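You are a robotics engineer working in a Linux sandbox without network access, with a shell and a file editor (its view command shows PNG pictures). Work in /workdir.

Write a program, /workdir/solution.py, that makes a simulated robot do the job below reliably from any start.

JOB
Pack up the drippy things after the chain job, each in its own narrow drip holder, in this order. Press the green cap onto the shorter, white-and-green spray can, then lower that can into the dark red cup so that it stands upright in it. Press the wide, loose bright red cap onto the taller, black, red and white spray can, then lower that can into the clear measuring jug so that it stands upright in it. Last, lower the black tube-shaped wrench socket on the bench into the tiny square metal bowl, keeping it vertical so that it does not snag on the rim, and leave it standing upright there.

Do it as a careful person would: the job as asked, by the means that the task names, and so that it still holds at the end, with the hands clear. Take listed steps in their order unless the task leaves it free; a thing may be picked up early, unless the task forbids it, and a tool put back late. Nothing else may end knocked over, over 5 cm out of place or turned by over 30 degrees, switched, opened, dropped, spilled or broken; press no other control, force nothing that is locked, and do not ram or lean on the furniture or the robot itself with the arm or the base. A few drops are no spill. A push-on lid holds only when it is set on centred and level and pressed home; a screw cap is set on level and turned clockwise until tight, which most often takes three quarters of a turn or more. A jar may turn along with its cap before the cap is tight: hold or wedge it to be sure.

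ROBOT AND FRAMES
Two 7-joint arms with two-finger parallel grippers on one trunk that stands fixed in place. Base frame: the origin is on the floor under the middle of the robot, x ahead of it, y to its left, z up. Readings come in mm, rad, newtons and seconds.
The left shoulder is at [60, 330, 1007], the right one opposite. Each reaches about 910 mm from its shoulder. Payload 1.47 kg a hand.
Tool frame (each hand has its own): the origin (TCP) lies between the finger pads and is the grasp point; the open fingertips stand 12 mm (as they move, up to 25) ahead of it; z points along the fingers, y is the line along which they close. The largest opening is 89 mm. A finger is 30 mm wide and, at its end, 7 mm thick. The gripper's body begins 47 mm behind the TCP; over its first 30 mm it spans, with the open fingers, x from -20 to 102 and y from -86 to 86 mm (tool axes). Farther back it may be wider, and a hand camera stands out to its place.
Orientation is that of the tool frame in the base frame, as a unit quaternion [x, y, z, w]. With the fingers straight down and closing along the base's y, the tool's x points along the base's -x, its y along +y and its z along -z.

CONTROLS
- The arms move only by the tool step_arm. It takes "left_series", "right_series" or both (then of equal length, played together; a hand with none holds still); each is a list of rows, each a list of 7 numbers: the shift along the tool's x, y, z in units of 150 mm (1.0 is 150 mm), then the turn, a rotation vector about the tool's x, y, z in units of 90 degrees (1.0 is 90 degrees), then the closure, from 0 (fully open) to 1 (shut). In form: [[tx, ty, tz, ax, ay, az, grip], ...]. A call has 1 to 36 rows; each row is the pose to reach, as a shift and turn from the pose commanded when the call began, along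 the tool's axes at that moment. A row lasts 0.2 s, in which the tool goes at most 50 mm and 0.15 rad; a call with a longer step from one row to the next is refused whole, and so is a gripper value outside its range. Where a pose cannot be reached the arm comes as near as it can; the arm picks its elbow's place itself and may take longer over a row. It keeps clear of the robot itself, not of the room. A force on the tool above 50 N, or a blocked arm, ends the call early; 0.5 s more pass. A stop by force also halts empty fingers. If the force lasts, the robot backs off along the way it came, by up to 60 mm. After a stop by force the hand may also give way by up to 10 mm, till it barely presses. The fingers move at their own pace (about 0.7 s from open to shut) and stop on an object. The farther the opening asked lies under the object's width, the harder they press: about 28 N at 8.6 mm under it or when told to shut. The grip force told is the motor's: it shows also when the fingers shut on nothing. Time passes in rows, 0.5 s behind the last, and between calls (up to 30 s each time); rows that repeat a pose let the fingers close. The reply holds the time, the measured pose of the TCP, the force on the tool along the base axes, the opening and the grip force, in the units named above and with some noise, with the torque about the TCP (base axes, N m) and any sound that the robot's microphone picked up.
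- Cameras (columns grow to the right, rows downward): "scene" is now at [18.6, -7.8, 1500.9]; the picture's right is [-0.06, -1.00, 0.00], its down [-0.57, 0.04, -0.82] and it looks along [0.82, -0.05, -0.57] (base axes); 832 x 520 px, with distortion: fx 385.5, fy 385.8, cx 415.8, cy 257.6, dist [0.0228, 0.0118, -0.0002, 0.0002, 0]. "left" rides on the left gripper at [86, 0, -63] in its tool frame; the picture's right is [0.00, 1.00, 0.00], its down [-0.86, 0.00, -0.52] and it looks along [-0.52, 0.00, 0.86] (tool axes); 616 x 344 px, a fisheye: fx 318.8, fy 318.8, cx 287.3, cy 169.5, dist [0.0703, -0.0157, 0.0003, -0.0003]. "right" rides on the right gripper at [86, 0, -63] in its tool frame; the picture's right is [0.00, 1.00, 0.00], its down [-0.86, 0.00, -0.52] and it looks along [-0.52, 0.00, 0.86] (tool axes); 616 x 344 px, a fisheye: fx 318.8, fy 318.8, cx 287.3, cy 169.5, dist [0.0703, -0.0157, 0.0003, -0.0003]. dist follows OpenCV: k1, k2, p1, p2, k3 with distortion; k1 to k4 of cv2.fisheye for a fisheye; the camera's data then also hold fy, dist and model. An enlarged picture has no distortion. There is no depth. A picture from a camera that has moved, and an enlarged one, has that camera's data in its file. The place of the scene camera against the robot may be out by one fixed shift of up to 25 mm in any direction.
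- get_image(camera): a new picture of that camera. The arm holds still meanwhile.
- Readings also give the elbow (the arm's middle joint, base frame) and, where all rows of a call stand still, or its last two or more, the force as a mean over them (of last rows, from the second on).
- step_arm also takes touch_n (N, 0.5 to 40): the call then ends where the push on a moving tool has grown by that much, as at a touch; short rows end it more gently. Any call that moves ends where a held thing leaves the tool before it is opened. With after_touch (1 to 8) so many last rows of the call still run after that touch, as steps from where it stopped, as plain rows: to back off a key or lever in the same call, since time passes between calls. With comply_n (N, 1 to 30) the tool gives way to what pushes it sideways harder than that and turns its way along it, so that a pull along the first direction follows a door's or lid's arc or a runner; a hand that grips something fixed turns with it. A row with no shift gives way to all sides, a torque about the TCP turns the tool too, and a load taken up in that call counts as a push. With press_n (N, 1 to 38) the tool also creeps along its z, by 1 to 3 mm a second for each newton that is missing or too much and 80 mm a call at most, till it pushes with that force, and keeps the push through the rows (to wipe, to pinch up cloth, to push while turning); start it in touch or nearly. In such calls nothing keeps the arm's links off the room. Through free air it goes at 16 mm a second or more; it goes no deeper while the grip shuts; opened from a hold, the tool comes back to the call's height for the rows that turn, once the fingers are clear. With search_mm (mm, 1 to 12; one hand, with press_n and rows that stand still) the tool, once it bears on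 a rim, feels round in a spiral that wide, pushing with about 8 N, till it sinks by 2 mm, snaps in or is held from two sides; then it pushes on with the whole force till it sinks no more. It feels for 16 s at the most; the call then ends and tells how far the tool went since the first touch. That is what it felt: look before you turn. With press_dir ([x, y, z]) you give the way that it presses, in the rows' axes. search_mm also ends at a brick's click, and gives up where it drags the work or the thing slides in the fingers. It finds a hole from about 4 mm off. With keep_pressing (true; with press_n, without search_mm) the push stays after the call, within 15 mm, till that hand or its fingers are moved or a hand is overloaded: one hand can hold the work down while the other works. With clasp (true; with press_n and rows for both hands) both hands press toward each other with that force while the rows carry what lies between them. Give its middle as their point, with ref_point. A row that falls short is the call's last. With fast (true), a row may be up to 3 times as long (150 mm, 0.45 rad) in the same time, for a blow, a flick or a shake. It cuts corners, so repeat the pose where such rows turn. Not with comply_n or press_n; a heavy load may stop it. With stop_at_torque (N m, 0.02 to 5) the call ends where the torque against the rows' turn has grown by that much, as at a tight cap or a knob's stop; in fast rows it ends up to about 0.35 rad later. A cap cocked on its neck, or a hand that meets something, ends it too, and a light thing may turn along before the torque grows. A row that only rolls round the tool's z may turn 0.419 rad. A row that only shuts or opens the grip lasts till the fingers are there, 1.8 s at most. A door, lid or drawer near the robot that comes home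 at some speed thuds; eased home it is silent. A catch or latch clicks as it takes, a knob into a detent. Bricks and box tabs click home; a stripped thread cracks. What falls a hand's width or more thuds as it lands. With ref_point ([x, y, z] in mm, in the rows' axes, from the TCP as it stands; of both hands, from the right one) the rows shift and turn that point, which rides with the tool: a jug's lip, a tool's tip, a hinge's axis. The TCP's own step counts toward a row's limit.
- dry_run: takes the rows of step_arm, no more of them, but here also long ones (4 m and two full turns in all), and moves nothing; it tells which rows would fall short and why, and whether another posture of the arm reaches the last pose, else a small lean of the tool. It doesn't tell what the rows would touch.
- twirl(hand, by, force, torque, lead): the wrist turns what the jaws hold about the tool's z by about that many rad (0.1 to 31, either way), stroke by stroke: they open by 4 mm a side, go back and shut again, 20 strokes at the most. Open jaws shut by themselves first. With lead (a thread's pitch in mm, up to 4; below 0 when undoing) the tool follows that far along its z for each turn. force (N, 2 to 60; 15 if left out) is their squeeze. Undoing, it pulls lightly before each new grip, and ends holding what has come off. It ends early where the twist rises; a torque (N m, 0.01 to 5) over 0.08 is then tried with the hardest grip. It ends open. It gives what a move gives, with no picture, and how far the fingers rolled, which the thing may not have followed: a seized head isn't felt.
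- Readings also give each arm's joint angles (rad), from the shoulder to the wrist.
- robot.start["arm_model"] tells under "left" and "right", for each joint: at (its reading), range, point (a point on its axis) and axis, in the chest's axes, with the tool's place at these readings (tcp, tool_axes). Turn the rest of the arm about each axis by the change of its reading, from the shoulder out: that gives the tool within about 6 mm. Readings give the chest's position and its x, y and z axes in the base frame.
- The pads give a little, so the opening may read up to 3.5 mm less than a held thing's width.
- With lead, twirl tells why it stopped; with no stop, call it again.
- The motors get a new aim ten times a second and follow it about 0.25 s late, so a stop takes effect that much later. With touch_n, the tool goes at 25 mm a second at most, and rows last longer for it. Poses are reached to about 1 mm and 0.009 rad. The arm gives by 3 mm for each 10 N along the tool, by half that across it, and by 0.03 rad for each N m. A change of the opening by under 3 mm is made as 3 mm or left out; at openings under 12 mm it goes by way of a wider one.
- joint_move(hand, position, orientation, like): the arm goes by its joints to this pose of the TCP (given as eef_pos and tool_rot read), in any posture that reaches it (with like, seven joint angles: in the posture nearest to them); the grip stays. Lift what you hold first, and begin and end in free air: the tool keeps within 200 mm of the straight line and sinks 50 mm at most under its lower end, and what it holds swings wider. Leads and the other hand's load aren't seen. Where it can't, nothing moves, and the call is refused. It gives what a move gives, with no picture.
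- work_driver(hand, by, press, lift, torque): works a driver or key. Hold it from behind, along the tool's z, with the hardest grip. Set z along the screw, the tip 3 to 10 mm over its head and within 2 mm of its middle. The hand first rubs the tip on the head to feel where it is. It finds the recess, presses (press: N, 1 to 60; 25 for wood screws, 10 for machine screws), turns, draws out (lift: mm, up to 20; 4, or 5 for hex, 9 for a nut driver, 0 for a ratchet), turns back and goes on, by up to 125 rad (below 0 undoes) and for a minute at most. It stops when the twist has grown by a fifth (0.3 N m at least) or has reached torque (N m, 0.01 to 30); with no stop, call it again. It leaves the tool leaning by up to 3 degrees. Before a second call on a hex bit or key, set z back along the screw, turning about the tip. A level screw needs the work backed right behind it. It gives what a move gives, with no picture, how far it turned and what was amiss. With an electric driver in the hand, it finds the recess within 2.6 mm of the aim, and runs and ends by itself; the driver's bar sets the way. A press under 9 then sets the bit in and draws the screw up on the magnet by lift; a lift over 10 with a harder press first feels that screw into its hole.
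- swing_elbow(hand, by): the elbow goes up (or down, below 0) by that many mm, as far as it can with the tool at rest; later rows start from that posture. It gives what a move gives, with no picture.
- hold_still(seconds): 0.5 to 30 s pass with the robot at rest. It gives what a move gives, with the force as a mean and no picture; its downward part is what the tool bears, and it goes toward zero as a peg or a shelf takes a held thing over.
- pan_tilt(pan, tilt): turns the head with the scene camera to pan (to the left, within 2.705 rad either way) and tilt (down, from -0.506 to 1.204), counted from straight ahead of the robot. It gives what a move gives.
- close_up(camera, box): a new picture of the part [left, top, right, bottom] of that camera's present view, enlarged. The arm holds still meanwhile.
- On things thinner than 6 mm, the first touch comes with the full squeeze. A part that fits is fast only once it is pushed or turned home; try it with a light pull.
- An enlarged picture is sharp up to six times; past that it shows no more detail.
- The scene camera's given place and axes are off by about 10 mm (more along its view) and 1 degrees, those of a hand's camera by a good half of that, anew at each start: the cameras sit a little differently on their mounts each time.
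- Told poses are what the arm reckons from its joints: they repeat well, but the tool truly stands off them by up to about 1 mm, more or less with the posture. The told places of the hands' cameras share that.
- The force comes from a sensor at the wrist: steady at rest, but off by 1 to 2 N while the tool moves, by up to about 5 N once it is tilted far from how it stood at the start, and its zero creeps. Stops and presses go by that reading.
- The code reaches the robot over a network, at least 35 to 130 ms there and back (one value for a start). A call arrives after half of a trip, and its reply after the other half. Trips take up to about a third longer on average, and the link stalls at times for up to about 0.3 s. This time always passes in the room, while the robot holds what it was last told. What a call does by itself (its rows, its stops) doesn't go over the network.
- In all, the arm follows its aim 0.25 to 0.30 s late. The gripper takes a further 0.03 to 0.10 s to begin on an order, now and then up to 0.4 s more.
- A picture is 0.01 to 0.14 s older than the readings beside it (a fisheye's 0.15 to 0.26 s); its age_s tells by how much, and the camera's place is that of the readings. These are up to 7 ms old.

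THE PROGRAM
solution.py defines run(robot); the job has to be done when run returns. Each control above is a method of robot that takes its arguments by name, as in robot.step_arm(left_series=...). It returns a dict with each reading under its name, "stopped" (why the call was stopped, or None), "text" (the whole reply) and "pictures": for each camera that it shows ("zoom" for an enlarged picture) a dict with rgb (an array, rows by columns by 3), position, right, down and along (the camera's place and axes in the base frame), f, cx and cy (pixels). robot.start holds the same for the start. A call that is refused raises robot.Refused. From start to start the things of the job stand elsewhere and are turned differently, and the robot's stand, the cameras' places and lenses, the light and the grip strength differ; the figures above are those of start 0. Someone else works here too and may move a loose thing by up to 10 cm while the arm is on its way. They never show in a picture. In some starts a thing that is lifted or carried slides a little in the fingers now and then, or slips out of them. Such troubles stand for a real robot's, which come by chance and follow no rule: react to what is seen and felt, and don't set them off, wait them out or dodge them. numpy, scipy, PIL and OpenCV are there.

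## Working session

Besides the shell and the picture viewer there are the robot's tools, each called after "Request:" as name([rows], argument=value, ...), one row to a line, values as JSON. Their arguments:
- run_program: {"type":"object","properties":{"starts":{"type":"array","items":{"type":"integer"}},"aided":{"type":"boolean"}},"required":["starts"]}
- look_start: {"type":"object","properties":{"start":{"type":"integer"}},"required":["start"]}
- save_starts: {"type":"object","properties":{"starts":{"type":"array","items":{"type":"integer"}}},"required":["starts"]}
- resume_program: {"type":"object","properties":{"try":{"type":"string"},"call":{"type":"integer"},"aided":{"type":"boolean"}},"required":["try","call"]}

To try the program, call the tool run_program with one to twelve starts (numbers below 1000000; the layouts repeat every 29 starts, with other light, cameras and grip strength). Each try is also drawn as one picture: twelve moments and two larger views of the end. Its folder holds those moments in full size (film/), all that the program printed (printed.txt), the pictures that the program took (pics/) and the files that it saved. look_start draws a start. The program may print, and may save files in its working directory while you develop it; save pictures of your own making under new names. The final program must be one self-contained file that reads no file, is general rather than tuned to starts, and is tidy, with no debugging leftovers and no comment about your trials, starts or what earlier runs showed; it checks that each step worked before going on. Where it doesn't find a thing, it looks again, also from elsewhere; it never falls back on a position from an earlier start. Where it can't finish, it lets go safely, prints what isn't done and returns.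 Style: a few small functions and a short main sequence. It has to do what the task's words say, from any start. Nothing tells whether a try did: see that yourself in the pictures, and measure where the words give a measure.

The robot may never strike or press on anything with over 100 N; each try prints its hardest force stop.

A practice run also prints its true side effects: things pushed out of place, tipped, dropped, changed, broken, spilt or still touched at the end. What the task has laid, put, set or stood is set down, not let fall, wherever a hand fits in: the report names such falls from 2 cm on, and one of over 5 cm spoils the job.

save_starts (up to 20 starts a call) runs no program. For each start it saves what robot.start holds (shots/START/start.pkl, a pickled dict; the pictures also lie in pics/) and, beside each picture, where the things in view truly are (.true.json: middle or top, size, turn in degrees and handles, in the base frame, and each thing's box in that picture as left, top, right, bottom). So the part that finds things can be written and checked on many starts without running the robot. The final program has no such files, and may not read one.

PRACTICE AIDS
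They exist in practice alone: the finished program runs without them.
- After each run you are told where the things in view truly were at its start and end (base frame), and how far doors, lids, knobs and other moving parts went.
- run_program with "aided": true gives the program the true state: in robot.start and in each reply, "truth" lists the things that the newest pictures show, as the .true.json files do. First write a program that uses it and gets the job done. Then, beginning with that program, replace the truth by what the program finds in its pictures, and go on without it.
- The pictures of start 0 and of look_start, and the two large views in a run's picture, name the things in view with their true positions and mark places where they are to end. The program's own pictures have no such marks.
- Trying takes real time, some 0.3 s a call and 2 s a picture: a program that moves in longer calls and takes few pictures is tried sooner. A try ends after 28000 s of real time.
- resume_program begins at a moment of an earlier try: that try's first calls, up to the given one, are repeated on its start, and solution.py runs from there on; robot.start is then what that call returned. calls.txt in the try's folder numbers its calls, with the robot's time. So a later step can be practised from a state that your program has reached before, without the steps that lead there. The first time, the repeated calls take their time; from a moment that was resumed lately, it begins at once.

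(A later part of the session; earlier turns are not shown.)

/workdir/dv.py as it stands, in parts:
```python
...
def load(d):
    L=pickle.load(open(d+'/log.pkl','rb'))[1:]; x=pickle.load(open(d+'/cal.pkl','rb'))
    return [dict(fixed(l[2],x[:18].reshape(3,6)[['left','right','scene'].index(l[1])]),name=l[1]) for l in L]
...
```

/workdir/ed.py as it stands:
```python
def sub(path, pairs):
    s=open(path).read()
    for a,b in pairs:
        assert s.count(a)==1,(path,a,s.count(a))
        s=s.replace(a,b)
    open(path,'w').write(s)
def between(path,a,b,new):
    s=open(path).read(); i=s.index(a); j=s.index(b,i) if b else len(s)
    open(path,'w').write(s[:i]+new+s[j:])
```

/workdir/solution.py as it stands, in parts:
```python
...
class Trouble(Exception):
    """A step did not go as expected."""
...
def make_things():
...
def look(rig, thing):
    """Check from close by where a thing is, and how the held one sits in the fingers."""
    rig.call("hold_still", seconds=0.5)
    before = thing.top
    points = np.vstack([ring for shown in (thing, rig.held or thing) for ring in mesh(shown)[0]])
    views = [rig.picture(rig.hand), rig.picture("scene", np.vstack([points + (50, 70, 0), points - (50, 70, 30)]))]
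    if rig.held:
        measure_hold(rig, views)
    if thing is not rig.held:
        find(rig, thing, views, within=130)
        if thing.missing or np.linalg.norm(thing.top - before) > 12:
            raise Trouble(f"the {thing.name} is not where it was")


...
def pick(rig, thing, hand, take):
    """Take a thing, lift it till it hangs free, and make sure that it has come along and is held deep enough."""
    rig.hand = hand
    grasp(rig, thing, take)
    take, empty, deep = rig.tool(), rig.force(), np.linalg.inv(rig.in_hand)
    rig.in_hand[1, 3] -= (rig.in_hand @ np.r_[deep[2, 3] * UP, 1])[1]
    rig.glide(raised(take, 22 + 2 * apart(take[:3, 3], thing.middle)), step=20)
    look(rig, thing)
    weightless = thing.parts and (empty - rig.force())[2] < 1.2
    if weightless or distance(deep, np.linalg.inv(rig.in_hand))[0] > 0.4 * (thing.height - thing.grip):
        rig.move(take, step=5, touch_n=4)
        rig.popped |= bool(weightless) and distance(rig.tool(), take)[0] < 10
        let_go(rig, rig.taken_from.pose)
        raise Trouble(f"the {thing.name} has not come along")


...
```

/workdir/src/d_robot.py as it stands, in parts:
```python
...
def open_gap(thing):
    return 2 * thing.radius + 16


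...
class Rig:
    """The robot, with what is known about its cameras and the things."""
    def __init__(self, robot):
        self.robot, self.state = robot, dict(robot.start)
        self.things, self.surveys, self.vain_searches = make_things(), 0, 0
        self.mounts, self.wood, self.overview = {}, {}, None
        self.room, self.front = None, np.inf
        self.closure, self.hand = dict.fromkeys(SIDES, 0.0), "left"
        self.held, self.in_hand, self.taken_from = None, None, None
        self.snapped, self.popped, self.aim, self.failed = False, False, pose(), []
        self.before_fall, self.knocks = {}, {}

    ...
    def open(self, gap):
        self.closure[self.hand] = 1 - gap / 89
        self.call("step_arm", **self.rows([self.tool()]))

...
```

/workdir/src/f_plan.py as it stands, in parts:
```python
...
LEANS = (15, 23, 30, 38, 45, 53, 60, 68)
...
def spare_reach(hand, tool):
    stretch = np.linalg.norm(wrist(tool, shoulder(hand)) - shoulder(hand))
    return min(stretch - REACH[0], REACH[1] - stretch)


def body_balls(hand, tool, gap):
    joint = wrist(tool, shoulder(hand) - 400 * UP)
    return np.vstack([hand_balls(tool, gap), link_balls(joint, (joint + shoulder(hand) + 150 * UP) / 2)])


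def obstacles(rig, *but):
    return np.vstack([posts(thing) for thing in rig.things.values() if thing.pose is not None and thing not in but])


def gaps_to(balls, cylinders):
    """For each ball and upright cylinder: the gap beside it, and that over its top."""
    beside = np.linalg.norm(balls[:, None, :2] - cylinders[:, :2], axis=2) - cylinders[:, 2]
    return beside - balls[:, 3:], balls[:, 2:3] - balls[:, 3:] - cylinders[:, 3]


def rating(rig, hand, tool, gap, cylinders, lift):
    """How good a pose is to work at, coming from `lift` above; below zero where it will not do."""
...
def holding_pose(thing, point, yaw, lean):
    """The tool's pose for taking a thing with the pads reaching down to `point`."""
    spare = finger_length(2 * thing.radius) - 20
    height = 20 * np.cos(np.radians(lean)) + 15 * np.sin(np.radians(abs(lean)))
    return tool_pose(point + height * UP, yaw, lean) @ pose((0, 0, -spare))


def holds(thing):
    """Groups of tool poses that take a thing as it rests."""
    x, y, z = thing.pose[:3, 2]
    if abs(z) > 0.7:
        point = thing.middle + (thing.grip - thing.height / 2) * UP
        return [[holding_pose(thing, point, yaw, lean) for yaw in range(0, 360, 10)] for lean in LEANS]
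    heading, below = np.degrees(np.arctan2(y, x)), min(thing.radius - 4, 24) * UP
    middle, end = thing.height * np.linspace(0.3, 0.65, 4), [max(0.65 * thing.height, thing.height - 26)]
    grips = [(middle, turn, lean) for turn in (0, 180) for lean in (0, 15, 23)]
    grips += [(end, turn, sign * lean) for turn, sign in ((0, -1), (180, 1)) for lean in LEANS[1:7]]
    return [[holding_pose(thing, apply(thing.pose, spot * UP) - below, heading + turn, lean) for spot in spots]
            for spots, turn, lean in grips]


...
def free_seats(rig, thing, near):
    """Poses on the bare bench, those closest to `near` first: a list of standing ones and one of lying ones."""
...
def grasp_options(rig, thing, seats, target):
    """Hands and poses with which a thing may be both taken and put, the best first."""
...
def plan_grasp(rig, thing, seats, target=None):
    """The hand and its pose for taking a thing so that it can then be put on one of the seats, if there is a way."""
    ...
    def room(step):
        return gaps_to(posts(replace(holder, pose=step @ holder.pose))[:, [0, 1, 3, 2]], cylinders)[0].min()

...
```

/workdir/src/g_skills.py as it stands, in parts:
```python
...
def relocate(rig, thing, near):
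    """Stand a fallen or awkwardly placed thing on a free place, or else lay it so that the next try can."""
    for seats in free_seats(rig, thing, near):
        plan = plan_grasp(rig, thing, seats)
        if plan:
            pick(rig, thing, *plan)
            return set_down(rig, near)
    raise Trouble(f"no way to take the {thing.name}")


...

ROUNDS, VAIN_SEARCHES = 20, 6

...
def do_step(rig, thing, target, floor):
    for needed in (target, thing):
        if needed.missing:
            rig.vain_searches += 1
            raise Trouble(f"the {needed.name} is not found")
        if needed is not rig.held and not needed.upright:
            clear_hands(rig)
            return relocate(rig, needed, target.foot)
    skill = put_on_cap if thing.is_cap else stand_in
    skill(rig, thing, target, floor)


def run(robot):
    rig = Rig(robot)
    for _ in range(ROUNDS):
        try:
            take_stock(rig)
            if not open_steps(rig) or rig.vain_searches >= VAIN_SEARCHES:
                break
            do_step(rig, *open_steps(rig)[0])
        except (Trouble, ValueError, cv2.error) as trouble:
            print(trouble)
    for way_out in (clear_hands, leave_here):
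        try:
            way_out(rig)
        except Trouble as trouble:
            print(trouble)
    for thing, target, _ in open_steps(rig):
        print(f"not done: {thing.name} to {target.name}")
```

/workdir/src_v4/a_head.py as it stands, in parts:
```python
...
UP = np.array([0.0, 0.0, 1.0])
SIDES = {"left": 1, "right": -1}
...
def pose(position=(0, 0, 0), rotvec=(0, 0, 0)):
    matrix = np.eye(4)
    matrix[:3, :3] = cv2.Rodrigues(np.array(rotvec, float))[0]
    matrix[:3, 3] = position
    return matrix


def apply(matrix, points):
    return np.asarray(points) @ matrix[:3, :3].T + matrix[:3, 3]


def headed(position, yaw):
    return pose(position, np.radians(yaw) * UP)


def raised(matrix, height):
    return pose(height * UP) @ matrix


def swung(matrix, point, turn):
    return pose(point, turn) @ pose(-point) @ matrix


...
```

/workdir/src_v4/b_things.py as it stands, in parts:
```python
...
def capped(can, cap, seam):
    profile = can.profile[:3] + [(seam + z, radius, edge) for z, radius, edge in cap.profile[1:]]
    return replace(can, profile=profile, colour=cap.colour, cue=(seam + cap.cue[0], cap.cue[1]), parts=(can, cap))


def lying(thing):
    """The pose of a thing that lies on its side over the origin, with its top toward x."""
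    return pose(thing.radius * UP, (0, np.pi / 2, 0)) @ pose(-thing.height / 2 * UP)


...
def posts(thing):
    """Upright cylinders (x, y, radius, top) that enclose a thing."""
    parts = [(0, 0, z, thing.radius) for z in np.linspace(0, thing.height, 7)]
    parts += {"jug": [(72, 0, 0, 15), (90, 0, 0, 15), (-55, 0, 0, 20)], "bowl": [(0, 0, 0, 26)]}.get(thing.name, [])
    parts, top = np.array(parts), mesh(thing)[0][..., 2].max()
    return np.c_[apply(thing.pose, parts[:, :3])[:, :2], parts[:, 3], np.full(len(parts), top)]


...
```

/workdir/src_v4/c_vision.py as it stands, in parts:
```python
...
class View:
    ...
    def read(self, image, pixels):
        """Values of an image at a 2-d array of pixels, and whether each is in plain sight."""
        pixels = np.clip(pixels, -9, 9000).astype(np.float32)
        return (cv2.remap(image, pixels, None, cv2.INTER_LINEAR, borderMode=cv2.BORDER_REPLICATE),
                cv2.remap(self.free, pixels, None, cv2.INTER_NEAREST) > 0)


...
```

```bash
cd /workdir && for s in 0 2 3 5 7 13; do echo == $s; grep -E "SLID" runs/030_start$s/log.txt | cut -c1-160; done; echo; sed -n '/plan short can/,$p' runs/030_start5/log.txt | cut -c1-190 | head -70
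```

```text
== 0
[106] SLIDE cup from [794.1, 74.5, 820.0] wanted [-24.3, -82.2, -0.0] planned [-24.3, -82.2, 0.0]
[108] SLID cup to [770.1, -8.1, 820.0] F [0.2, -0.8, -0.9]
[202] SLIDE jug from [604.7, -127.2, 820.0] wanted [79.6, -23.7, -0.0] planned [79.6, -23.7, 0.0]
[204] SLID jug to [684.5, -150.6, 820.0] F [0.3, -0.4, -2.3]
[242] SLIDE bowl from [649.3, 15.8, 820.0] wanted [-59.4, 40.6, -0.0] planned [-59.4, 40.6, 0.0]
[244] SLID bowl to [589.7, 56.0, 820.0] F [0.5, 0.3, 0.2]
== 2
[120] SLIDE cup from [837.6, 90.3, 820.0] wanted [-82.7, -24.8, -0.0] planned [-55.2, -16.5, 0.0]
[122] SLID cup to [782.7, 72.9, 820.0] F [-0.7, -1.8, -0.1]
[199] SLIDE jug from [553.8, -146.6, 820.0] wanted [-0.8, -86.2, -0.0] planned [-0.8, -86.2, 0.0]
[201] SLID jug to [552.8, -233.1, 820.0] F [0.4, -1.3, -2.7]
[240] SLIDE bowl from [694.5, 59.7, 820.0] wanted [-82.3, 13.3, -0.0] planned [-82.3, 13.3, 0.0]
[242] SLID bowl to [612.2, 73.7, 820.0] F [0.2, -1.2, -0.4]
== 3
[157] SLIDE cup from [881.9, 78.8, 820.0] wanted [-43.1, 36.6, -0.0] planned [-43.1, 36.6, 0.0]
[159] SLID cup to [839.3, 115.4, 820.0] F [0.4, -0.4, -1.1]
[251] SLIDE jug from [648.7, 69.8, 820.0] wanted [-61.2, 12.1, -0.0] planned [-61.2, 12.1, 0.0]
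[253] SLID jug to [587.2, 81.0, 820.0] F [0.1, -0.7, -2.8]
[293] SLIDE bowl from [748.2, -195.3, 820.0] wanted [-67.5, -64.7, -0.0] planned [-67.5, -64.7, 0.0]
[295] SLID bowl to [680.9, -261.1, 820.0] F [-0.4, -0.2, 0.4]
== 5
== 7
[108] SLIDE cup from [872.3, 112.5, 820.0] wanted [-17.2, -92.6, -0.0] planned [-17.2, -92.6, 0.0]
[110] SLID cup to [855.5, 19.5, 820.0] F [-0.4, -0.1, -2.0]
[204] SLIDE jug from [690.1, -43.5, 820.0] wanted [-84.1, -2.6, -0.0] planned [-84.1, -2.6, 0.0]
[206] SLID jug to [606.2, -46.9, 820.0] F [0.4, -0.2, -2.1]
[245] SLIDE bowl from [561.4, 81.4, 820.0] wanted [18.4, -57.8, -0.0] planned [5.7, -17.8, 0.0]
[247] SLID bowl to [567.0, 63.2, 820.0] F [-0.5, -0.3, -0.2]
== 13
[106] SLIDE cup from [780.8, 108.2, 820.0] wanted [-47.3, -78.2, -0.0] planned [-7.5, -12.3, 0.0]
[108] SLID cup to [773.2, 95.5, 820.0] F [0.1, -0.1, -2.1]
[202] SLIDE jug from [541.3, -99.3, 820.0] wanted [65.1, 29.5, -0.0] planned [65.1, 29.5, 0.0]
[204] SLID jug to [605.7, -70.1, 820.0] F [-0.1, 0.1, -3.3]

[79] plan short can [646.0, 152.6, 970.7] right lean 30.0 yaw 40.0
[84] find short can  ([646.2, 152.8, 820.0], 0.0) [0.23] err [0.2, -1.2, 0.0] truetilt 0
[88] find short can  ([646.1, 152.6, 820.0], 0.0) [0.2] err [0.1, -1.4, 0.0] truetilt 0
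[94] hold short can [0.16, 0.17, 0.17, 0.16] grip [-0.4, -0.2, 151.1] tilt 0.3 err [0.2, -0.5, -0.4] truetilt 0
[95] seat short can [688.5, 41.9, 824.0] up 1.0 lean 30.2 yaw 30.2
[96] step_arm t 144.7 right [625.1, 81.7, 1026.7] F [-1.0, -0.3, 0.4] gap 0.0   the held thing left the tool; the commanded pose is now the  []
[97] TROUBLE the short can has left the fingers
[131] find tall can  ([642.9, -525.1, 820.0], 0.0) [0.19] err [-0.1, -1.1, 0.5] truetilt 0
[131] find short can  ([674.5, 167.7, 854.0], 88.3) [-0.03, 0.2, 0.2, 0.19] err [0.6, -1.2, -1.6] truetilt 86 axis [0.8, 0.6, 0.0]
[131] find red cap  ([590.5, -371.6, 820.0], 0.0) [0.23] err [0.5, -1.6, -0.5] truetilt 0
[131] find cup  ([688.6, 42.0, 820.0], 0.0) [0.2] err [0.6, -1.0, -0.5] truetilt 0
[131] find socket  ([574.8, 151.1, 820.0], 0.0) [0.29] err [0.8, -0.9, 0.0] truetilt 0
[131] find bowl  ([621.0, 228.8, 820.0], 0.0) [0.17] err [1.0, -1.2, 0.0] truetilt 0
[131] find jug  ([574.9, -109.0, 820.0], 0.0) [0.15] err [0.9, -0.5, 0.5] truetilt 0 yawerr -0
[132] NOPLAN short can 481
[133] plan short can [749.5, 223.1, 858.0] left lean 23.0 yaw 36.5
[138] find short can  ([674.2, 167.5, 854.0], 87.8) [0.22] err [0.3, -1.3, -0.9] truetilt 86 axis [0.8, 0.6, 0.0]
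[142] find short can  ([674.1, 167.4, 854.1], 87.4) [0.26] err [0.1, -1.4, -0.3] truetilt 86 axis [0.8, 0.6, 0.0]
[148] hold short can [0.18, 0.19, 0.19, 0.19] grip [-0.8, 0.3, 93.2] tilt 87.1 err [-1.0, -0.8, -0.2] truetilt 86 axis [0.8, 0.6, 0.1]
[148] NOSEAT 481
[149] seat short can [606.1, 524.0, 852.7] up 0.0 lean 20.0 yaw 60.1
[153] hold short can [0.04, 0.15, 0.15, 0.15] grip [-4.0, 0.8, 93.2] tilt 84.8 err [1.3, -0.8, -1.7] truetilt 86 axis [0.5, 0.9, 0.1]
[156] step_arm t 246.4 left [652.2, 605.6, 855.8] F [0.8, 0.4, -1.3] gap 64.7   the force on the tool changed by as much as was asked; the   []
[162] find tall can  ([643.0, -525.0, 820.0], 0.0) [0.19] err [-0.0, -1.0, 0.5] truetilt 0
[162] find short can  ([605.4, 523.8, 853.1], 89.8) [0.28] err [0.3, -2.3, 0.3] truetilt 90 axis [0.5, 0.9, 0.0]
[162] find red cap  ([590.6, -371.6, 820.0], 0.0) [0.4] err [0.6, -1.6, -0.5] truetilt 0
[162] find cup  ([688.5, 42.1, 820.0], 0.0) [0.21] err [0.5, -0.9, -0.5] truetilt 0
[162] find socket  ([574.8, 151.1, 820.0], 0.0) [0.42] err [0.8, -0.9, 0.0] truetilt 0
[162] find bowl  ([620.9, 228.9, 820.0], 0.0) [0.2] err [0.9, -1.1, 0.0] truetilt 0
[162] find jug  ([575.4, -108.7, 820.0], 0.0) [0.16] err [1.4, -0.2, 0.5] truetilt 0 yawerr -1
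[164] plan short can [663.1, 622.3, 850.4] left lean -0.0 yaw 59.6
[169] find short can  ([605.2, 524.1, 852.5], 89.8) [0.21] err [0.3, -2.1, -0.2] truetilt 90 axis [0.5, 0.9, 0.0]
[173] find short can  ([605.1, 524.4, 852.0], 89.7) [0.22] err [0.3, -1.9, -0.5] truetilt 90 axis [0.5, 0.9, 0.0]
[179] hold short can [0.11, 0.12, 0.12, 0.11] grip [3.0, 0.4, 114.1] tilt 89.6 err [-0.0, -1.2, -0.3] truetilt 90 axis [0.5, 0.9, 0.0]
[180] seat short can [700.0, 150.0, 820.0] up 1.0 lean 89.8 yaw -60.0
[185] hold short can [0.17, 0.2, 0.2, 0.2] grip [2.1, 0.8, 115.7] tilt 1.4 err [0.5, -1.4, 0.8] truetilt 1
[188] step_arm t 295.6 left [701.9, 148.3, 936.4] F [1.0, 1.0, -0.7] gap 64.7   the force on the tool changed by as much as was asked; the   []
[194] find tall can  ([642.8, -525.0, 820.0], 0.0) [0.19] err [-0.2, -1.0, 0.5] truetilt 0
[194] find short can  ([700.5, 150.0, 820.0], 0.0) [0.27] err [0.5, -1.0, 0.0] truetilt 0
[194] find red cap  ([590.7, -371.6, 820.0], 0.0) [0.38] err [0.7, -1.6, -0.5] truetilt 0
[194] find cup  ([688.3, 42.2, 820.0], 0.0) [0.19] err [0.3, -0.8, -0.5] truetilt 0
[194] find socket  ([574.8, 151.1, 820.0], 0.0) [0.41] err [0.8, -0.9, 0.0] truetilt 0
[194] find bowl  ([620.9, 229.0, 820.0], 0.0) [0.2] err [0.9, -1.0, 0.0] truetilt 0
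[194] find jug  ([575.6, -108.5, 820.0], 0.0) [0.17] err [1.6, 0.0, 0.5] truetilt 0 yawerr -1
[195] plan short can [700.0, 150.2, 970.7] left lean 30.0 yaw -20.0
[200] find short can  ([700.2, 150.0, 820.0], 0.0) [0.26] err [0.2, -1.0, 0.0] truetilt 0
[204] find short can  ([700.0, 149.9, 820.0], 0.0) [0.24] err [-0.0, -1.1, 0.0] truetilt 0
[210] hold short can [0.17, 0.19, 0.19, 0.17] grip [-0.3, -0.0, 151.0] tilt 0.2 err [0.1, -1.0, -0.0] truetilt 0
[211] seat short can [688.3, 42.2, 824.0] up 1.0 lean 30.2 yaw -19.8
[213] TROUBLE the short can has left the fingers
[247] find tall can  ([642.9, -525.1, 820.0], 0.0) [0.14] err [-0.1, -1.1, 0.5] truetilt 0
[247] find short can  ([584.7, 26.1, 853.2], 90.0) [-0.02, 0.22, 0.22, 0.22] err [0.7, -1.4, 0.2] truetilt 90 axis [0.7, -0.7, -0.0]
[247] find red cap  ([590.6, -371.6, 820.0], 0.0) [0.23] err [0.6, -1.6, -0.5] truetilt 0
[247] find cup  ([817.9, 49.0, 820.0], 0.0) [-0.01, 0.18] err [-0.1, -1.0, -0.5] truetilt 0
[247] find socket  ([574.8, 151.1, 820.0], 0.0) [0.26] err [0.8, -0.9, 0.0] truetilt 0
[247] find bowl  ([620.9, 228.8, 820.0], 0.0) [0.16] err [0.9, -1.2, 0.0] truetilt 0
[247] find jug  ([575.1, -109.2, 820.0], 0.0) [0.15] err [2.1, -0.7, 0.5] truetilt 0 yawerr -0
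[248] NOPLAN short can 481
[248] NOPLAN short can 60
[248] TROUBLE no way to take the short can
[252] find tall can  ([642.8, -524.9, 820.0], 0.0) [0.2] err [-0.2, -0.9, 0.5] truetilt 0
[252] find short can  ([584.1, 26.2, 853.7], 89.9) [0.24] err [0.1, -1.2, 0.8] truetilt 90 axis [0.7, -0.7, 0.0]
[252] find red cap  ([590.6, -371.6, 820.0], 0.0) [0.37] err [0.6, -1.6, -0.5] truetilt 0
[252] find cup  ([818.0, 49.3, 820.0], 0.0) [0.22] err [-0.0, -0.7, -0.5] truetilt 0
[252] find socket  ([574.8, 151.1, 820.0], 0.0) [0.42] err [0.8, -0.9, 0.0] truetilt 0
[252] find bowl  ([620.9, 228.9, 820.0], 0.0) [0.2] err [0.9, -1.1, 0.0] truetilt 0
[252] find jug  ([575.1, -109.2, 820.0], 0.0) [0.15] err [2.1, -0.7, 0.5] truetilt 0 yawerr -1
[253] NOPLAN short can 481
[253] NOPLAN short can 60
[253] TROUBLE no way to take the short can
```

View /workdir/runs/030_start5/film.png

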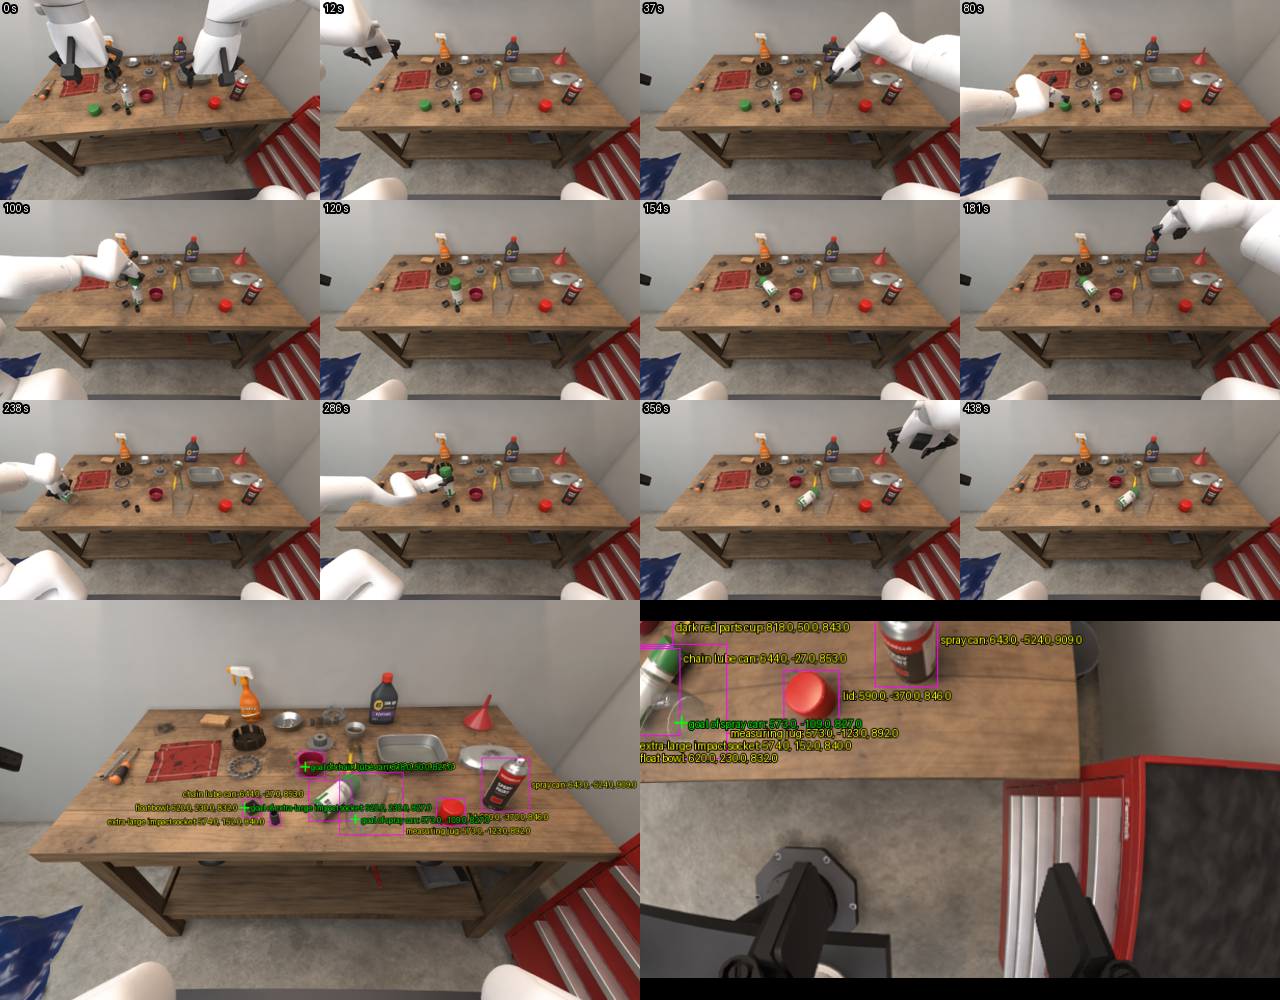

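```bash
cd /workdir && for r in $(ls runs | cut -c1-3 | sort -u | tail -16); do n=$(ls -d runs/${r}_* | wc -l); h=$(grep -l "test harness" runs/${r}_*/solution.py | wc -l); echo "== $r n=$n harness=$h"; grep -E "left the fingers|not come along|not where it was" runs/${r}_*/printed.txt | sed 's/runs\/..._start//; s/\/printed.txt:the / /; s/has left the fingers/OUT/; s/has not come along/slid/; s/is not where it was/moved/' | tr '\n' ';'; echo; done
```

```text
== 015 n=12 harness=0
10 tall can OUT;13 socket moved;16 red cap OUT;18 green cap OUT;18 bowl moved;18 bowl moved;
== 016 n=1 harness=0

== 017 n=1 harness=0

== 018 n=1 harness=0
the short can OUT;the short can OUT;
== 019 n=12 harness=0

== 020 n=6 harness=6
0 short can OUT;0 tall can OUT;1 short can OUT;1 tall can OUT;1 tall can moved;22 short can OUT;22 tall can OUT;27 short can OUT;27 tall can OUT;27 tall can moved;27 tall can moved;27 tall can moved;27 tall can moved;27 tall can moved;27 tall can moved;27 tall can moved;27 tall can moved;27 tall can moved;27 tall can moved;4 short can OUT;4 tall can OUT;5 short can OUT;5 tall can OUT;5 tall can OUT;
== 021 n=6 harness=6
1 short can OUT;1 tall can OUT;14 short can OUT;14 tall can OUT;21 short can OUT;21 tall can OUT;22 short can OUT;22 tall can OUT;5 green cap OUT;5 short can OUT;5 tall can OUT;8 short can slid;8 short can slid;8 short can slid;8 short can OUT;8 tall can OUT;
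== 022 n=6 harness=6
1 short can OUT;14 short can OUT;14 tall can OUT;21 short can OUT;21 tall can OUT;22 short can OUT;5 short can OUT;6 short can OUT;
== 023 n=6 harness=6
0 short can OUT;0 tall can OUT;1 short can OUT;1 tall can OUT;22 short can OUT;22 tall can OUT;4 short can OUT;4 tall can OUT;5 short can OUT;5 short can slid;6 green cap OUT;6 short can OUT;
== 024 n=1 harness=0

== 025 n=10 harness=0
16 bowl moved;3 short can OUT;
== 026 n=4 harness=4
0 green cap OUT;1 green cap OUT;1 red cap OUT;1 socket OUT;12 green cap OUT;9 green cap OUT;
== 027 n=12 harness=0
102 tall can OUT;107 green cap OUT;108 socket moved;108 socket moved;
== 028 n=12 harness=0
103 short can slid;103 short can OUT;108 socket moved;112 tall can slid;116 short can OUT;120 tall can OUT;
== 029 n=12 harness=0
201 red cap OUT;205 short can slid;205 short can OUT;208 green cap slid;
== 030 n=6 harness=6
3 green cap OUT;5 short can OUT;5 short can OUT;
```

```bash
cd /workdir && python3 - <<'E'
import pickle,glob,numpy as np
for d in sorted(glob.glob('runs/02[578]_*')+glob.glob('runs/030_*')):
    try: st,rec=pickle.load(open(d+'/rec.pkl','rb'))
    except Exception as e: continue
    for i,(n,k,o) in enumerate(rec):
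        if n=='step_arm' and (o.get('stopped') and 'left the tool' in o['stopped']):
            h='left' if 'left_series' in k else 'right'
            prev=[r for r in rec[:i] if h+'_eef_pos' in r[2]][-1][2]
            rows=np.array(k[h+'_series'])
            print(d[5:],i+1,h,'rows',len(rows),'t',prev['clock'],o['clock'],'p',prev[h+'_eef_pos'],'->',o[h+'_eef_pos'],'grip',prev[h+'_grasp_force'],'gap',prev[h+'_finger_gap'],'Fz',prev[h+'_ft_force'][2])
E
```

```text
025_start3 94 left rows 9 t 129.4 131.7 p [664.1, 206.8, 993.0] -> [675.8, 183.0, 1072.4] grip 27.7 gap 65.9 Fz -2.8
027_start102 190 right rows 17 t 252.9 256.1 p [721.8, -230.4, 1017.5] -> [706.0, -233.0, 1125.7] grip 27.6 gap 65.3 Fz -3.7
028_start103 118 left rows 10 t 168.3 171.8 p [525.9, 232.9, 994.1] -> [658.9, 158.8, 1029.2] grip 23.7 gap 66.0 Fz -3.5
028_start116 95 left rows 6 t 142.9 145.5 p [649.3, 156.8, 992.9] -> [698.2, 109.7, 1030.6] grip 27.8 gap 66.0 Fz -0.8
028_start120 189 right rows 8 t 254.6 256.9 p [542.0, -229.6, 1017.6] -> [554.8, -216.5, 1109.6] grip 28.0 gap 66.0 Fz -4.4
030_start3 55 left rows 10 t 92.0 94.4 p [649.2, 350.5, 873.8] -> [626.9, 300.2, 965.0] grip 28.1 gap 65.9 Fz 0.2
030_start5 96 right rows 11 t 142.1 144.7 p [646.2, 152.4, 993.7] -> [625.1, 81.7, 1026.7] grip 26.5 gap 66.1 Fz -3.0
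```

```bash
cd /workdir && cat > t40.py <<'E'
import pickle,sys,time,numpy as np,types
src=''.join(open(f'{sys.argv[1]}/{n}').read() for n in ['a_head.py','b_things.py','c_vision.py','d_robot.py','e_find.py','f_plan.py','g_skills.py'])
m=types.ModuleType('s'); sys.modules['s']=m; exec(src,m.__dict__); globals().update({k:v for k,v in m.__dict__.items() if not k.startswith('__')})
m.arm_follows=lambda *a: True
st,rec=pickle.load(open('runs/030_start5/rec.pkl','rb'))
class R: start=st
def scene():
    rig=Rig(R)
    for n,k,o in rec[:252]: rig.state.update(o)
    T=rig.things
    for n,p,y in [('tall can',(642.9,-525),0),('red cap',(590.6,-371.6),0),('cup',(818,49),0),('socket',(574.8,151),0),('bowl',(621,229),0),('jug',(575,-109),-90)]:
        T[n].pose=headed((*p,820),y); T[n].missing=False
    T['short can']=capped(T['short can'],T.pop('green cap'),130); T['short can'].missing=False
    rig.room=np.full((120,280),200.); rig.room[:15]=0; rig.room[70:]=0
    return rig
def attempt(mid,yaw):
    rig=scene(); c=rig.things['short can']; c.pose=headed((*mid,820),yaw)@lying(c)
    if gaps_to(np.c_[posts(c)[:,:2],np.zeros(7),np.full(7,c.radius)],obstacles(rig,c))[0].min()<-6: return None
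    for i,seats in enumerate(free_seats(rig,c,rig.things['cup'].foot)):
        p=plan_grasp(rig,c,seats)
        if p:
            g=np.linalg.inv(c.pose)@p[1]; return f"{['stand','lay'][i]} {p[0]} spot {g[2,3]:.0f} lean {np.degrees(np.arccos(-p[1][2,2])):.0f}"
    return 'NONE'
if __name__=='__main__':
    from multiprocessing import Pool
    rng=np.random.default_rng(1)
    cases=[((646,-36),-45)]+[((round(rng.uniform(520,800)),round(rng.uniform(-300,200))),round(rng.uniform(-180,180))) for _ in range(70)]
    t=time.time()
    with Pool(4) as p: res=p.starmap(attempt,cases)
    pickle.dump((cases,res),open(f'my/t40_{sys.argv[1]}.pkl','wb'))
    print(res[0]); r=[x for x in res if x]; print(len(r),'NONE',sum(x=='NONE' for x in r),'lay',sum(x.startswith('lay') for x in r),round(time.time()-t))
    print([c for c,x in zip(cases,res) if x=='NONE'])
E
nproc; OMP_NUM_THREADS=1 timeout 560 python3 t40.py src
```

```text
2
NONE
33 NONE 5 lay 10 156
[((646, -36), -45), ((752, 143), 58), ((799, -178), -88), ((657, -194), -132), ((790, -99), -74)]/workdir/t40.py:22: RuntimeWarning: invalid value encountered in arccos
  g=np.linalg.inv(c.pose)@p[1]; return f"{['stand','lay'][i]} {p[0]} spot {g[2,3]:.0f} lean {np.degrees(np.arccos(-p[1][2,2])):.0f}"
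```

```bash
cd /workdir && rm -rf srcA && cp -r src srcA && python3 - <<'E'
from ed import *
sub('srcA/f_plan.py',[("""    middle, end = thing.height * np.linspace(0.3, 0.65, 4), [max(0.65 * thing.height, thing.height - 26)]
    grips = [(middle, turn, lean) for turn in (0, 180) for lean in (0, 15, 23)]
""","""    middle, end = thing.height * np.linspace(0.17, 0.65, 5), [max(0.65 * thing.height, thing.height - 26)]
    grips = [(middle, turn, lean) for turn in (0, 180) for lean in (0, 15, 23, 38, 53)]
""")])
s=open('t40.py').read()
s=s.replace("    t=time.time()\n","    if len(sys.argv)>2: c0,r0=pickle.load(open('my/t40_src.pkl','rb')); cases=[c for c,x in zip(c0,r0) if x=='NONE']\n    t=time.time()\n").replace("Pool(4)","Pool(2)").replace("print(res[0]);","print(res[:6]);").replace("np.arccos(-p[1][2,2])","np.arccos(min(1,-p[1][2,2]))")
open('t40.py','w').write(s)
E
OMP_NUM_THREADS=1 timeout 560 python3 t40.py srcA none
```

```text
['NONE', 'lay left spot 92 lean 38', 'NONE', 'NONE', 'NONE']
5 NONE 4 lay 1 3
[((646, -36), -45), ((799, -178), -88), ((657, -194), -132), ((790, -99), -74)]
```

```bash
cd /workdir && cat > t41.py <<'E'
from t40 import *
for mid,yaw in [((646, -36), -45), ((799, -178), -88), ((657, -194), -132), ((790, -99), -74)]:
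    rig=scene(); c=rig.things['short can']; c.pose=headed((*mid,820),yaw)@lying(c)
    cyl=obstacles(rig,c); print(mid,yaw)
    best=[]
    for h in SIDES:
        for g in holds(c):
            for t in g:
                b=body_balls(h,t,open_gap(c)); room=np.maximum(*gaps_to(b,cyl)).min()
                best.append((round(rating(rig,h,t,open_gap(c),cyl,70),1),round(room),round(min(spare_reach(h,t),spare_reach(h,raised(t,70)))),round(min(b[:,2]-b[:,3])-820,1),h,round((np.linalg.inv(c.pose)@t)[2,3]),np.round(t[:3,2],2).tolist()))
    for b in sorted(best,key=lambda b:(-b[0],-min(b[1],b[2])))[:5]: print('  ',b)
    print('  options',[len(grasp_options(rig,c,s,None)) for s in free_seats(rig,c,rig.things['cup'].foot)])
E
python3 t41.py srcA
```

```text
(646, -36) -45
   (-inf, -6, 145, np.float64(14.5), 'left', 29, [0.28, -0.28, -0.92])
   (-inf, -6, 64, np.float64(14.5), 'right', 29, [0.28, -0.28, -0.92])
   (-inf, -7, 196, np.float64(14.2), 'left', 29, [0.44, -0.44, -0.79])
   (-inf, -7, 166, np.float64(13.3), 'left', 29, [0.56, -0.56, -0.6])
   (-inf, -7, 73, np.float64(14.2), 'right', 29, [0.44, -0.44, -0.79])
  options [0, 0]
(799, -178) -88
   (-inf, 55, -41, np.float64(13.3), 'right', 31, [-0.03, 0.8, -0.6])
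   (-inf, 52, -42, np.float64(13.3), 'right', 52, [-0.03, 0.8, -0.6])
   (-inf, 52, -43, np.float64(13.3), 'right', 73, [-0.03, 0.8, -0.6])
   (-inf, 43, -45, np.float64(13.3), 'right', 94, [-0.03, 0.8, -0.6])
   (-inf, 35, -47, np.float64(14.2), 'right', 30, [-0.02, 0.62, -0.79])
  options [0, 0]
(657, -194) -132
   (-inf, -6, 24, np.float64(13.3), 'right', 30, [-0.0, 0.0, -1.0])
   (-inf, -6, 24, np.float64(13.3), 'right', 30, [0.0, -0.0, -1.0])
   (-inf, -10, 122, np.float64(-28.5), 'right', 150, [0.58, 0.64, -0.5])
   (-inf, -10, 122, np.float64(12.6), 'right', 150, [0.58, 0.64, -0.5])
   (-inf, -11, 131, np.float64(-12.8), 'right', 150, [0.53, 0.59, -0.6])
  options [0, 0]
(790, -99) -74
   (-inf, -3, 13, np.float64(13.3), 'left', 29, [0.22, -0.77, -0.6])
   (-inf, -7, 1, np.float64(13.3), 'left', 50, [0.22, -0.77, -0.6])
   (-inf, -6, -11, np.float64(13.3), 'left', 71, [0.22, -0.77, -0.6])
   (-inf, 5, -14, np.float64(14.2), 'left', 29, [0.17, -0.59, -0.79])
   (-inf, 2, -24, np.float64(13.3), 'left', 92, [0.22, -0.77, -0.6])
  options [0, 0]
```

```bash
cd /workdir && rm -rf srcA && cp -r src srcA && python3 - <<'E'
from ed import *
between('srcA/f_plan.py',"def holds(thing):","def seating_pose",'''def rolled_hold(thing, spot, yaw, lean, roll):
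    """The tool's pose for taking a lying thing at `spot` on its axis, tipped by `roll` (rad) about that axis."""
    point, depth = apply(thing.pose, spot * UP), min(thing.radius - 4, 24) - 26 * abs(roll)
    take = holding_pose(thing, point - depth * UP, yaw, lean)
    return swung(take, point + 10 * UP, roll * thing.pose[:3, 2])


def holds(thing):
    """Groups of tool poses that take a thing as it rests."""
    x, y, z = thing.pose[:3, 2]
    if abs(z) > 0.7:
        point = thing.middle + (thing.grip - thing.height / 2) * UP
        return [[holding_pose(thing, point, yaw, lean) for yaw in range(0, 360, 10)] for lean in LEANS]
    heading, rolls = np.degrees(np.arctan2(y, x)), (0, -0.35, 0.35) if thing.radius > 25 else (0,)
    middle, end = thing.height * np.linspace(0.17, 0.65, 5), [max(0.65 * thing.height, thing.height - 26)]
    grips = [(middle, turn, lean, roll) for turn in (0, 180) for lean in (0, 15, 23, 38) for roll in rolls]
    grips += [(end, turn, sign * lean, 0) for turn, sign in ((0, -1), (180, 1)) for lean in LEANS[1:7]]
    return [[rolled_hold(thing, spot, heading + turn, lean, roll) for spot in spots]
            for spots, turn, lean, roll in grips]


''')
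E
OMP_NUM_THREADS=1 timeout 560 python3 t40.py srcA none; python3 t41.py srcA
```

```text
['NONE', 'stand left spot 114 lean 20', 'stand right spot 114 lean 20', 'lay right spot 30 lean 25', 'stand right spot 114 lean 20']
5 NONE 1 lay 1 22
[((646, -36), -45)]
(646, -36) -45
   (-inf, -5, 178, np.float64(8.7), 'left', 29, [0.24, -0.63, -0.74])
   (-inf, -5, 1, np.float64(8.7), 'right', 29, [0.24, -0.63, -0.74])
   (-inf, -6, 87, np.float64(8.7), 'left', 30, [-0.05, -0.42, -0.91])
   (-inf, -6, 145, np.float64(14.5), 'left', 29, [0.28, -0.28, -0.92])
   (-inf, -6, 121, np.float64(8.9), 'left', 29, [0.05, -0.5, -0.86])
  options [0, 0]
(799, -178) -88
   (np.float64(19.2), 32, 15, np.float64(8.7), 'right', 30, [0.32, 0.27, -0.91])
   (np.float64(19.0), 32, 19, np.float64(8.7), 'right', 51, [0.32, 0.27, -0.91])
   (np.float64(18.8), 32, 22, np.float64(8.7), 'right', 72, [0.32, 0.27, -0.91])
   (np.float64(18.8), 40, 12, np.float64(7.8), 'right', 72, [0.34, 0.01, -0.94])
   (np.float64(18.7), 28, 23, np.float64(8.9), 'right', 72, [0.3, 0.4, -0.86])
  options [27, 51]
(657, -194) -132
   (np.float64(3.5), 4, 29, np.float64(8.7), 'right', 30, [-0.07, 0.41, -0.91])
   (-inf, 1, 73, np.float64(8.7), 'right', 93, [-0.07, 0.41, -0.91])
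   (-inf, 1, 59, np.float64(8.9), 'right', 30, [0.03, 0.5, -0.86])
   (-inf, -1, 35, np.float64(7.8), 'right', 114, [-0.25, 0.23, -0.94])
   (-inf, -1, 35, np.float64(7.8), 'right', 114, [-0.25, 0.23, -0.94])
  options [0, 3]
(790, -99) -74
   (np.float64(22.8), 29, 19, np.float64(8.7), 'left', 50, [0.43, -0.52, -0.74])
   (np.float64(20.4), 29, 5, np.float64(8.7), 'left', 71, [0.43, -0.52, -0.74])
   (np.float64(15.7), 34, 5, np.float64(8.7), 'right', 51, [0.25, 0.34, -0.91])
   (np.float64(15.5), 40, 6, np.float64(7.8), 'right', 114, [0.33, 0.09, -0.94])
   (np.float64(15.5), 40, 6, np.float64(7.8), 'right', 93, [0.33, 0.09, -0.94])
  options [9, 54]
```

```bash
cd /workdir && grep -n -E "^(DROP|SEED)|DROP, SEED|SEED, DROP" runs/023_start0/solution.py; cp srcA/f_plan.py src/f_plan.py && python3 - <<'E'
from ed import *
sub('src/d_robot.py',[("self.things, self.surveys, self.vain_searches = make_things(), 0, 0","self.things, self.surveys, self.vain_tries = make_things(), 0, 0")])
sub('src/g_skills.py',[
("ROUNDS, VAIN_SEARCHES = 20, 6","ROUNDS, VAIN_TRIES = 20, 6"),
("            rig.vain_searches += 1\n","            rig.vain_tries += 1\n"),
("rig.vain_searches >= VAIN_SEARCHES","rig.vain_tries >= VAIN_TRIES"),
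("""    raise Trouble(f"no way to take the {thing.name}")""","""    rig.vain_tries += 1
    raise Trouble(f"no way to take the {thing.name}")"""),
])
E
./build.sh && sed -i 's/(0, -0.35, 0.35) if thing.radius > 25/(-0.35, 0.35) if thing.radius > 25/' solution.py && { echo; echo "DROP, SEED = {'short can': 50, 'tall can': 50}, 3"; cat harness.py; } >> solution.py && python3 -m py_compile solution.py
```

```text
1239:SEED=0; DROP={"short can":40,"tall can":36}
1364 solution.py
```

Request:
run_program(starts=[0,1,4,6,14,22], aided=true)

```text
start 0: the program ran to its end; ended at 637 s after 422 calls; force stops 0; side effects: none; picture: runs/031_start0/film.png
truly, at the start (base frame, mm): chain lube can middle [652.0, 153.0, 901.0], turned 60.0 degrees; dark red parts cup middle [795.0, 74.0, 843.0], turned -77.0 degrees; spray can middle [671.0, -512.0, 909.0], turned -25.0 degrees; measuring jug middle [601.0, -143.0, 892.0], turned -105.0 degrees; extra-large impact socket middle [563.0, 190.0, 840.0], turned -53.0 degrees; float bowl middle [651.0, 15.0, 832.0], turned 157.0 degrees
truly, at the end (base frame, mm): chain lube can middle [795.0, 73.0, 905.0], turned 58.0 degrees; dark red parts cup middle [795.0, 74.0, 843.0], turned -77.0 degrees; spray can middle [606.0, -128.0, 913.0], turned 25.0 degrees; measuring jug middle [601.0, -143.0, 892.0], turned -105.0 degrees; extra-large impact socket middle [651.0, 15.0, 844.0], turned -64.0 degrees; float bowl middle [651.0, 15.0, 832.0], turned 157.0 degrees
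truly, parts that move: left workbench drawer slides from 0 (shut) to 545 (open) mm: 0 at the start, 0 to 0 on the way, 0 at the end; right workbench drawer slides from 0 (shut) to 545 (open) mm: 0 at the start, 0 to 0 on the way, 0 at the end
the short can has left the fingers
the tall can has left the fingers

start 1: the program ran to its end; ended at 505 s after 345 calls; force stops 0; side effects: lubricant can on the floor; lubricant can/cap on the floor; picture: runs/031_start1/film.png
truly, at the start (base frame, mm): chain lube can middle [528.0, 186.0, 901.0], turned 47.0 degrees; dark red parts cup middle [790.0, 124.0, 843.0], turned 39.0 degrees; spray can middle [601.0, -278.0, 909.0], turned 154.0 degrees; measuring jug middle [634.0, -129.0, 892.0], turned -21.0 degrees; extra-large impact socket middle [632.0, 246.0, 840.0], turned 60.0 degrees; float bowl middle [681.0, 25.0, 832.0], turned -115.0 degrees
truly, at the end (base frame, mm): dark red parts cup middle [790.0, 124.0, 843.0], turned 39.0 degrees; spray can middle [601.0, -278.0, 909.0], turned 154.0 degrees; measuring jug middle [634.0, -129.0, 892.0], turned -21.0 degrees; extra-large impact socket middle [632.0, 246.0, 840.0], turned 60.0 degrees; float bowl middle [681.0, 25.0, 832.0], turned -115.0 degrees; lid middle [590.0, -370.0, 846.0], turned 0.0 degrees
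truly, parts that move: right workbench drawer slides from 0 (shut) to 545 (open) mm: 0 at the start, 0 to 0 on the way, 0 at the end; left workbench drawer slides from 0 (shut) to 545 (open) mm: 0 at the start, 0 to 0 on the way, 0 at the end
the short can has left the fingers
the short can is not found
the short can is not found
the short can is not found
the short can is not found
the short can is not found
the short can is not found
not done: short can to cup
not done: red cap to tall can
not done: tall can to jug
not done: socket to bowl

start 4: the program ran to its end; ended at 786 s after 515 calls; force stops 0; side effects: spray paint on the floor; spray paint/cap on the floor; picture: runs/031_start4/film.png
truly, at the start (base frame, mm): chain lube can middle [502.0, 111.0, 901.0], turned 133.0 degrees; dark red parts cup middle [841.0, 133.0, 843.0], turned 94.0 degrees; spray can middle [543.0, -230.0, 909.0], turned 0.0 degrees; measuring jug middle [672.0, -154.0, 892.0], turned 88.0 degrees; extra-large impact socket middle [665.0, 208.0, 840.0], turned 108.0 degrees; float bowl middle [525.0, -142.0, 832.0], turned -112.0 degrees
truly, at the end (base frame, mm): chain lube can middle [842.0, 133.0, 905.0], turned -75.0 degrees; dark red parts cup middle [841.0, 133.0, 843.0], turned 94.0 degrees; spray can middle [210.0, -639.0, 33.0], turned 83.0 degrees; measuring jug middle [672.0, -154.0, 892.0], turned 88.0 degrees; extra-large impact socket middle [665.0, 208.0, 840.0], turned 108.0 degrees; float bowl middle [525.0, -142.0, 832.0], turned -112.0 degrees
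truly, parts that move: right workbench drawer slides from 0 (shut) to 545 (open) mm: 0 at the start, 0 to 0 on the way, 0 at the end; left workbench drawer slides from 0 (shut) to 545 (open) mm: 0 at the start, 0 to 0 on the way, 0 at the end
the short can has left the fingers
the tall can has left the fingers
the tall can is not found
the tall can is not found
the tall can is not found
the tall can is not found
the tall can is not found
the tall can is not found
not done: tall can to jug
not done: socket to bowl

start 6: the program ran to its end; ended at 630 s after 420 calls; force stops 0; side effects: none; picture: runs/031_start6/film.png
truly, at the start (base frame, mm): chain lube can middle [701.0, 431.0, 901.0], turned 57.0 degrees; dark red parts cup middle [694.0, 109.0, 843.0], turned -63.0 degrees; spray can middle [676.0, -478.0, 909.0], turned 20.0 degrees; measuring jug middle [608.0, -119.0, 892.0], turned 137.0 degrees; extra-large impact socket middle [664.0, 353.0, 840.0], turned -158.0 degrees; float bowl middle [577.0, 137.0, 832.0], turned 56.0 degrees
truly, at the end (base frame, mm): chain lube can middle [695.0, 109.0, 905.0], turned -113.0 degrees; dark red parts cup middle [694.0, 109.0, 843.0], turned -63.0 degrees; spray can middle [620.0, -129.0, 913.0], turned 52.0 degrees; measuring jug middle [608.0, -119.0, 892.0], turned 137.0 degrees; extra-large impact socket middle [577.0, 137.0, 844.0], turned -179.0 degrees; float bowl middle [577.0, 137.0, 832.0], turned 56.0 degrees
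truly, parts that move: left workbench drawer slides from 0 (shut) to 545 (open) mm: 0 at the start, 0 to 0 on the way, 0 at the end; right workbench drawer slides from 0 (shut) to 545 (open) mm: 0 at the start, 0 to 0 on the way, 0 at the end
the short can has left the fingers
the tall can has left the fingers

start 14: the program ran to its end; ended at 1234 s after 749 calls; force stops 0; side effects: spray paint on the floor; spray paint/cap on the floor; picture: runs/031_start14/film.png
truly, at the start (base frame, mm): chain lube can middle [637.0, 202.0, 901.0], turned -46.0 degrees; dark red parts cup middle [809.0, 11.0, 843.0], turned -7.0 degrees; spray can middle [725.0, -323.0, 909.0], turned -131.0 degrees; measuring jug middle [552.0, -241.0, 892.0], turned 93.0 degrees; extra-large impact socket middle [485.0, 95.0, 840.0], turned 14.0 degrees; float bowl middle [526.0, 32.0, 832.0], turned -44.0 degrees
truly, at the end (base frame, mm): chain lube can middle [833.0, 14.0, 905.0], turned -39.0 degrees; dark red parts cup middle [830.0, 15.0, 843.0], turned -14.0 degrees; spray can middle [-345.0, -386.0, 33.0], turned -95.0 degrees; measuring jug middle [638.0, -193.0, 892.0], turned 109.0 degrees; extra-large impact socket middle [485.0, 95.0, 840.0], turned 14.0 degrees; float bowl middle [524.0, 30.0, 832.0], turned -41.0 degrees
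truly, parts that move: left workbench drawer slides from 0 (shut) to 545 (open) mm: 0 at the start, 0 to 0 on the way, 0 at the end; right workbench drawer slides from 0 (shut) to 545 (open) mm: 0 at the start, 0 to 0 on the way, 0 at the end
the short can has left the fingers
the short can has left the fingers
the short can is not where it was
the short can has not come along
the red cap has left the fingers
the tall can has left the fingers
the tall can is not found
the tall can is not found
the tall can is not found
the tall can is not found
the tall can is not found
the tall can is not found
not done: tall can to jug
not done: socket to bowl

start 22: the program ran to its end; ended at 678 s after 441 calls; force stops 0; side effects: wire brush was pushed out of place; nylon brush was pushed out of place; picture: runs/031_start22/film.png
truly, at the start (base frame, mm): chain lube can middle [611.0, 383.0, 901.0], turned 173.0 degrees; dark red parts cup middle [882.0, 85.0, 843.0], turned 177.0 degrees; spray can middle [649.0, -529.0, 909.0], turned -21.0 degrees; measuring jug middle [566.0, -176.0, 892.0], turned -105.0 degrees; extra-large impact socket middle [720.0, -27.0, 840.0], turned 78.0 degrees; float bowl middle [650.0, 81.0, 832.0], turned 87.0 degrees
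truly, at the end (base frame, mm): chain lube can middle [883.0, 86.0, 905.0], turned 56.0 degrees; dark red parts cup middle [882.0, 85.0, 843.0], turned 177.0 degrees; spray can middle [557.0, -155.0, 913.0], turned -51.0 degrees; measuring jug middle [552.0, -170.0, 892.0], turned -105.0 degrees; extra-large impact socket middle [650.0, 80.0, 844.0], turned 86.0 degrees; float bowl middle [650.0, 81.0, 832.0], turned 87.0 degrees
truly, parts that move: left workbench drawer slides from 0 (shut) to 545 (open) mm: 0 at the start, 0 to 0 on the way, 0 at the end; right workbench drawer slides from 0 (shut) to 545 (open) mm: 0 at the start, 0 to 0 on the way, 0 at the end; degreaser spray trigger turns from 0 (shut) to 20 (open) degrees: -0 at the start, -0 to -0 on the way, -0 at the end
the short can has left the fingers
the tall can has left the fingers
```

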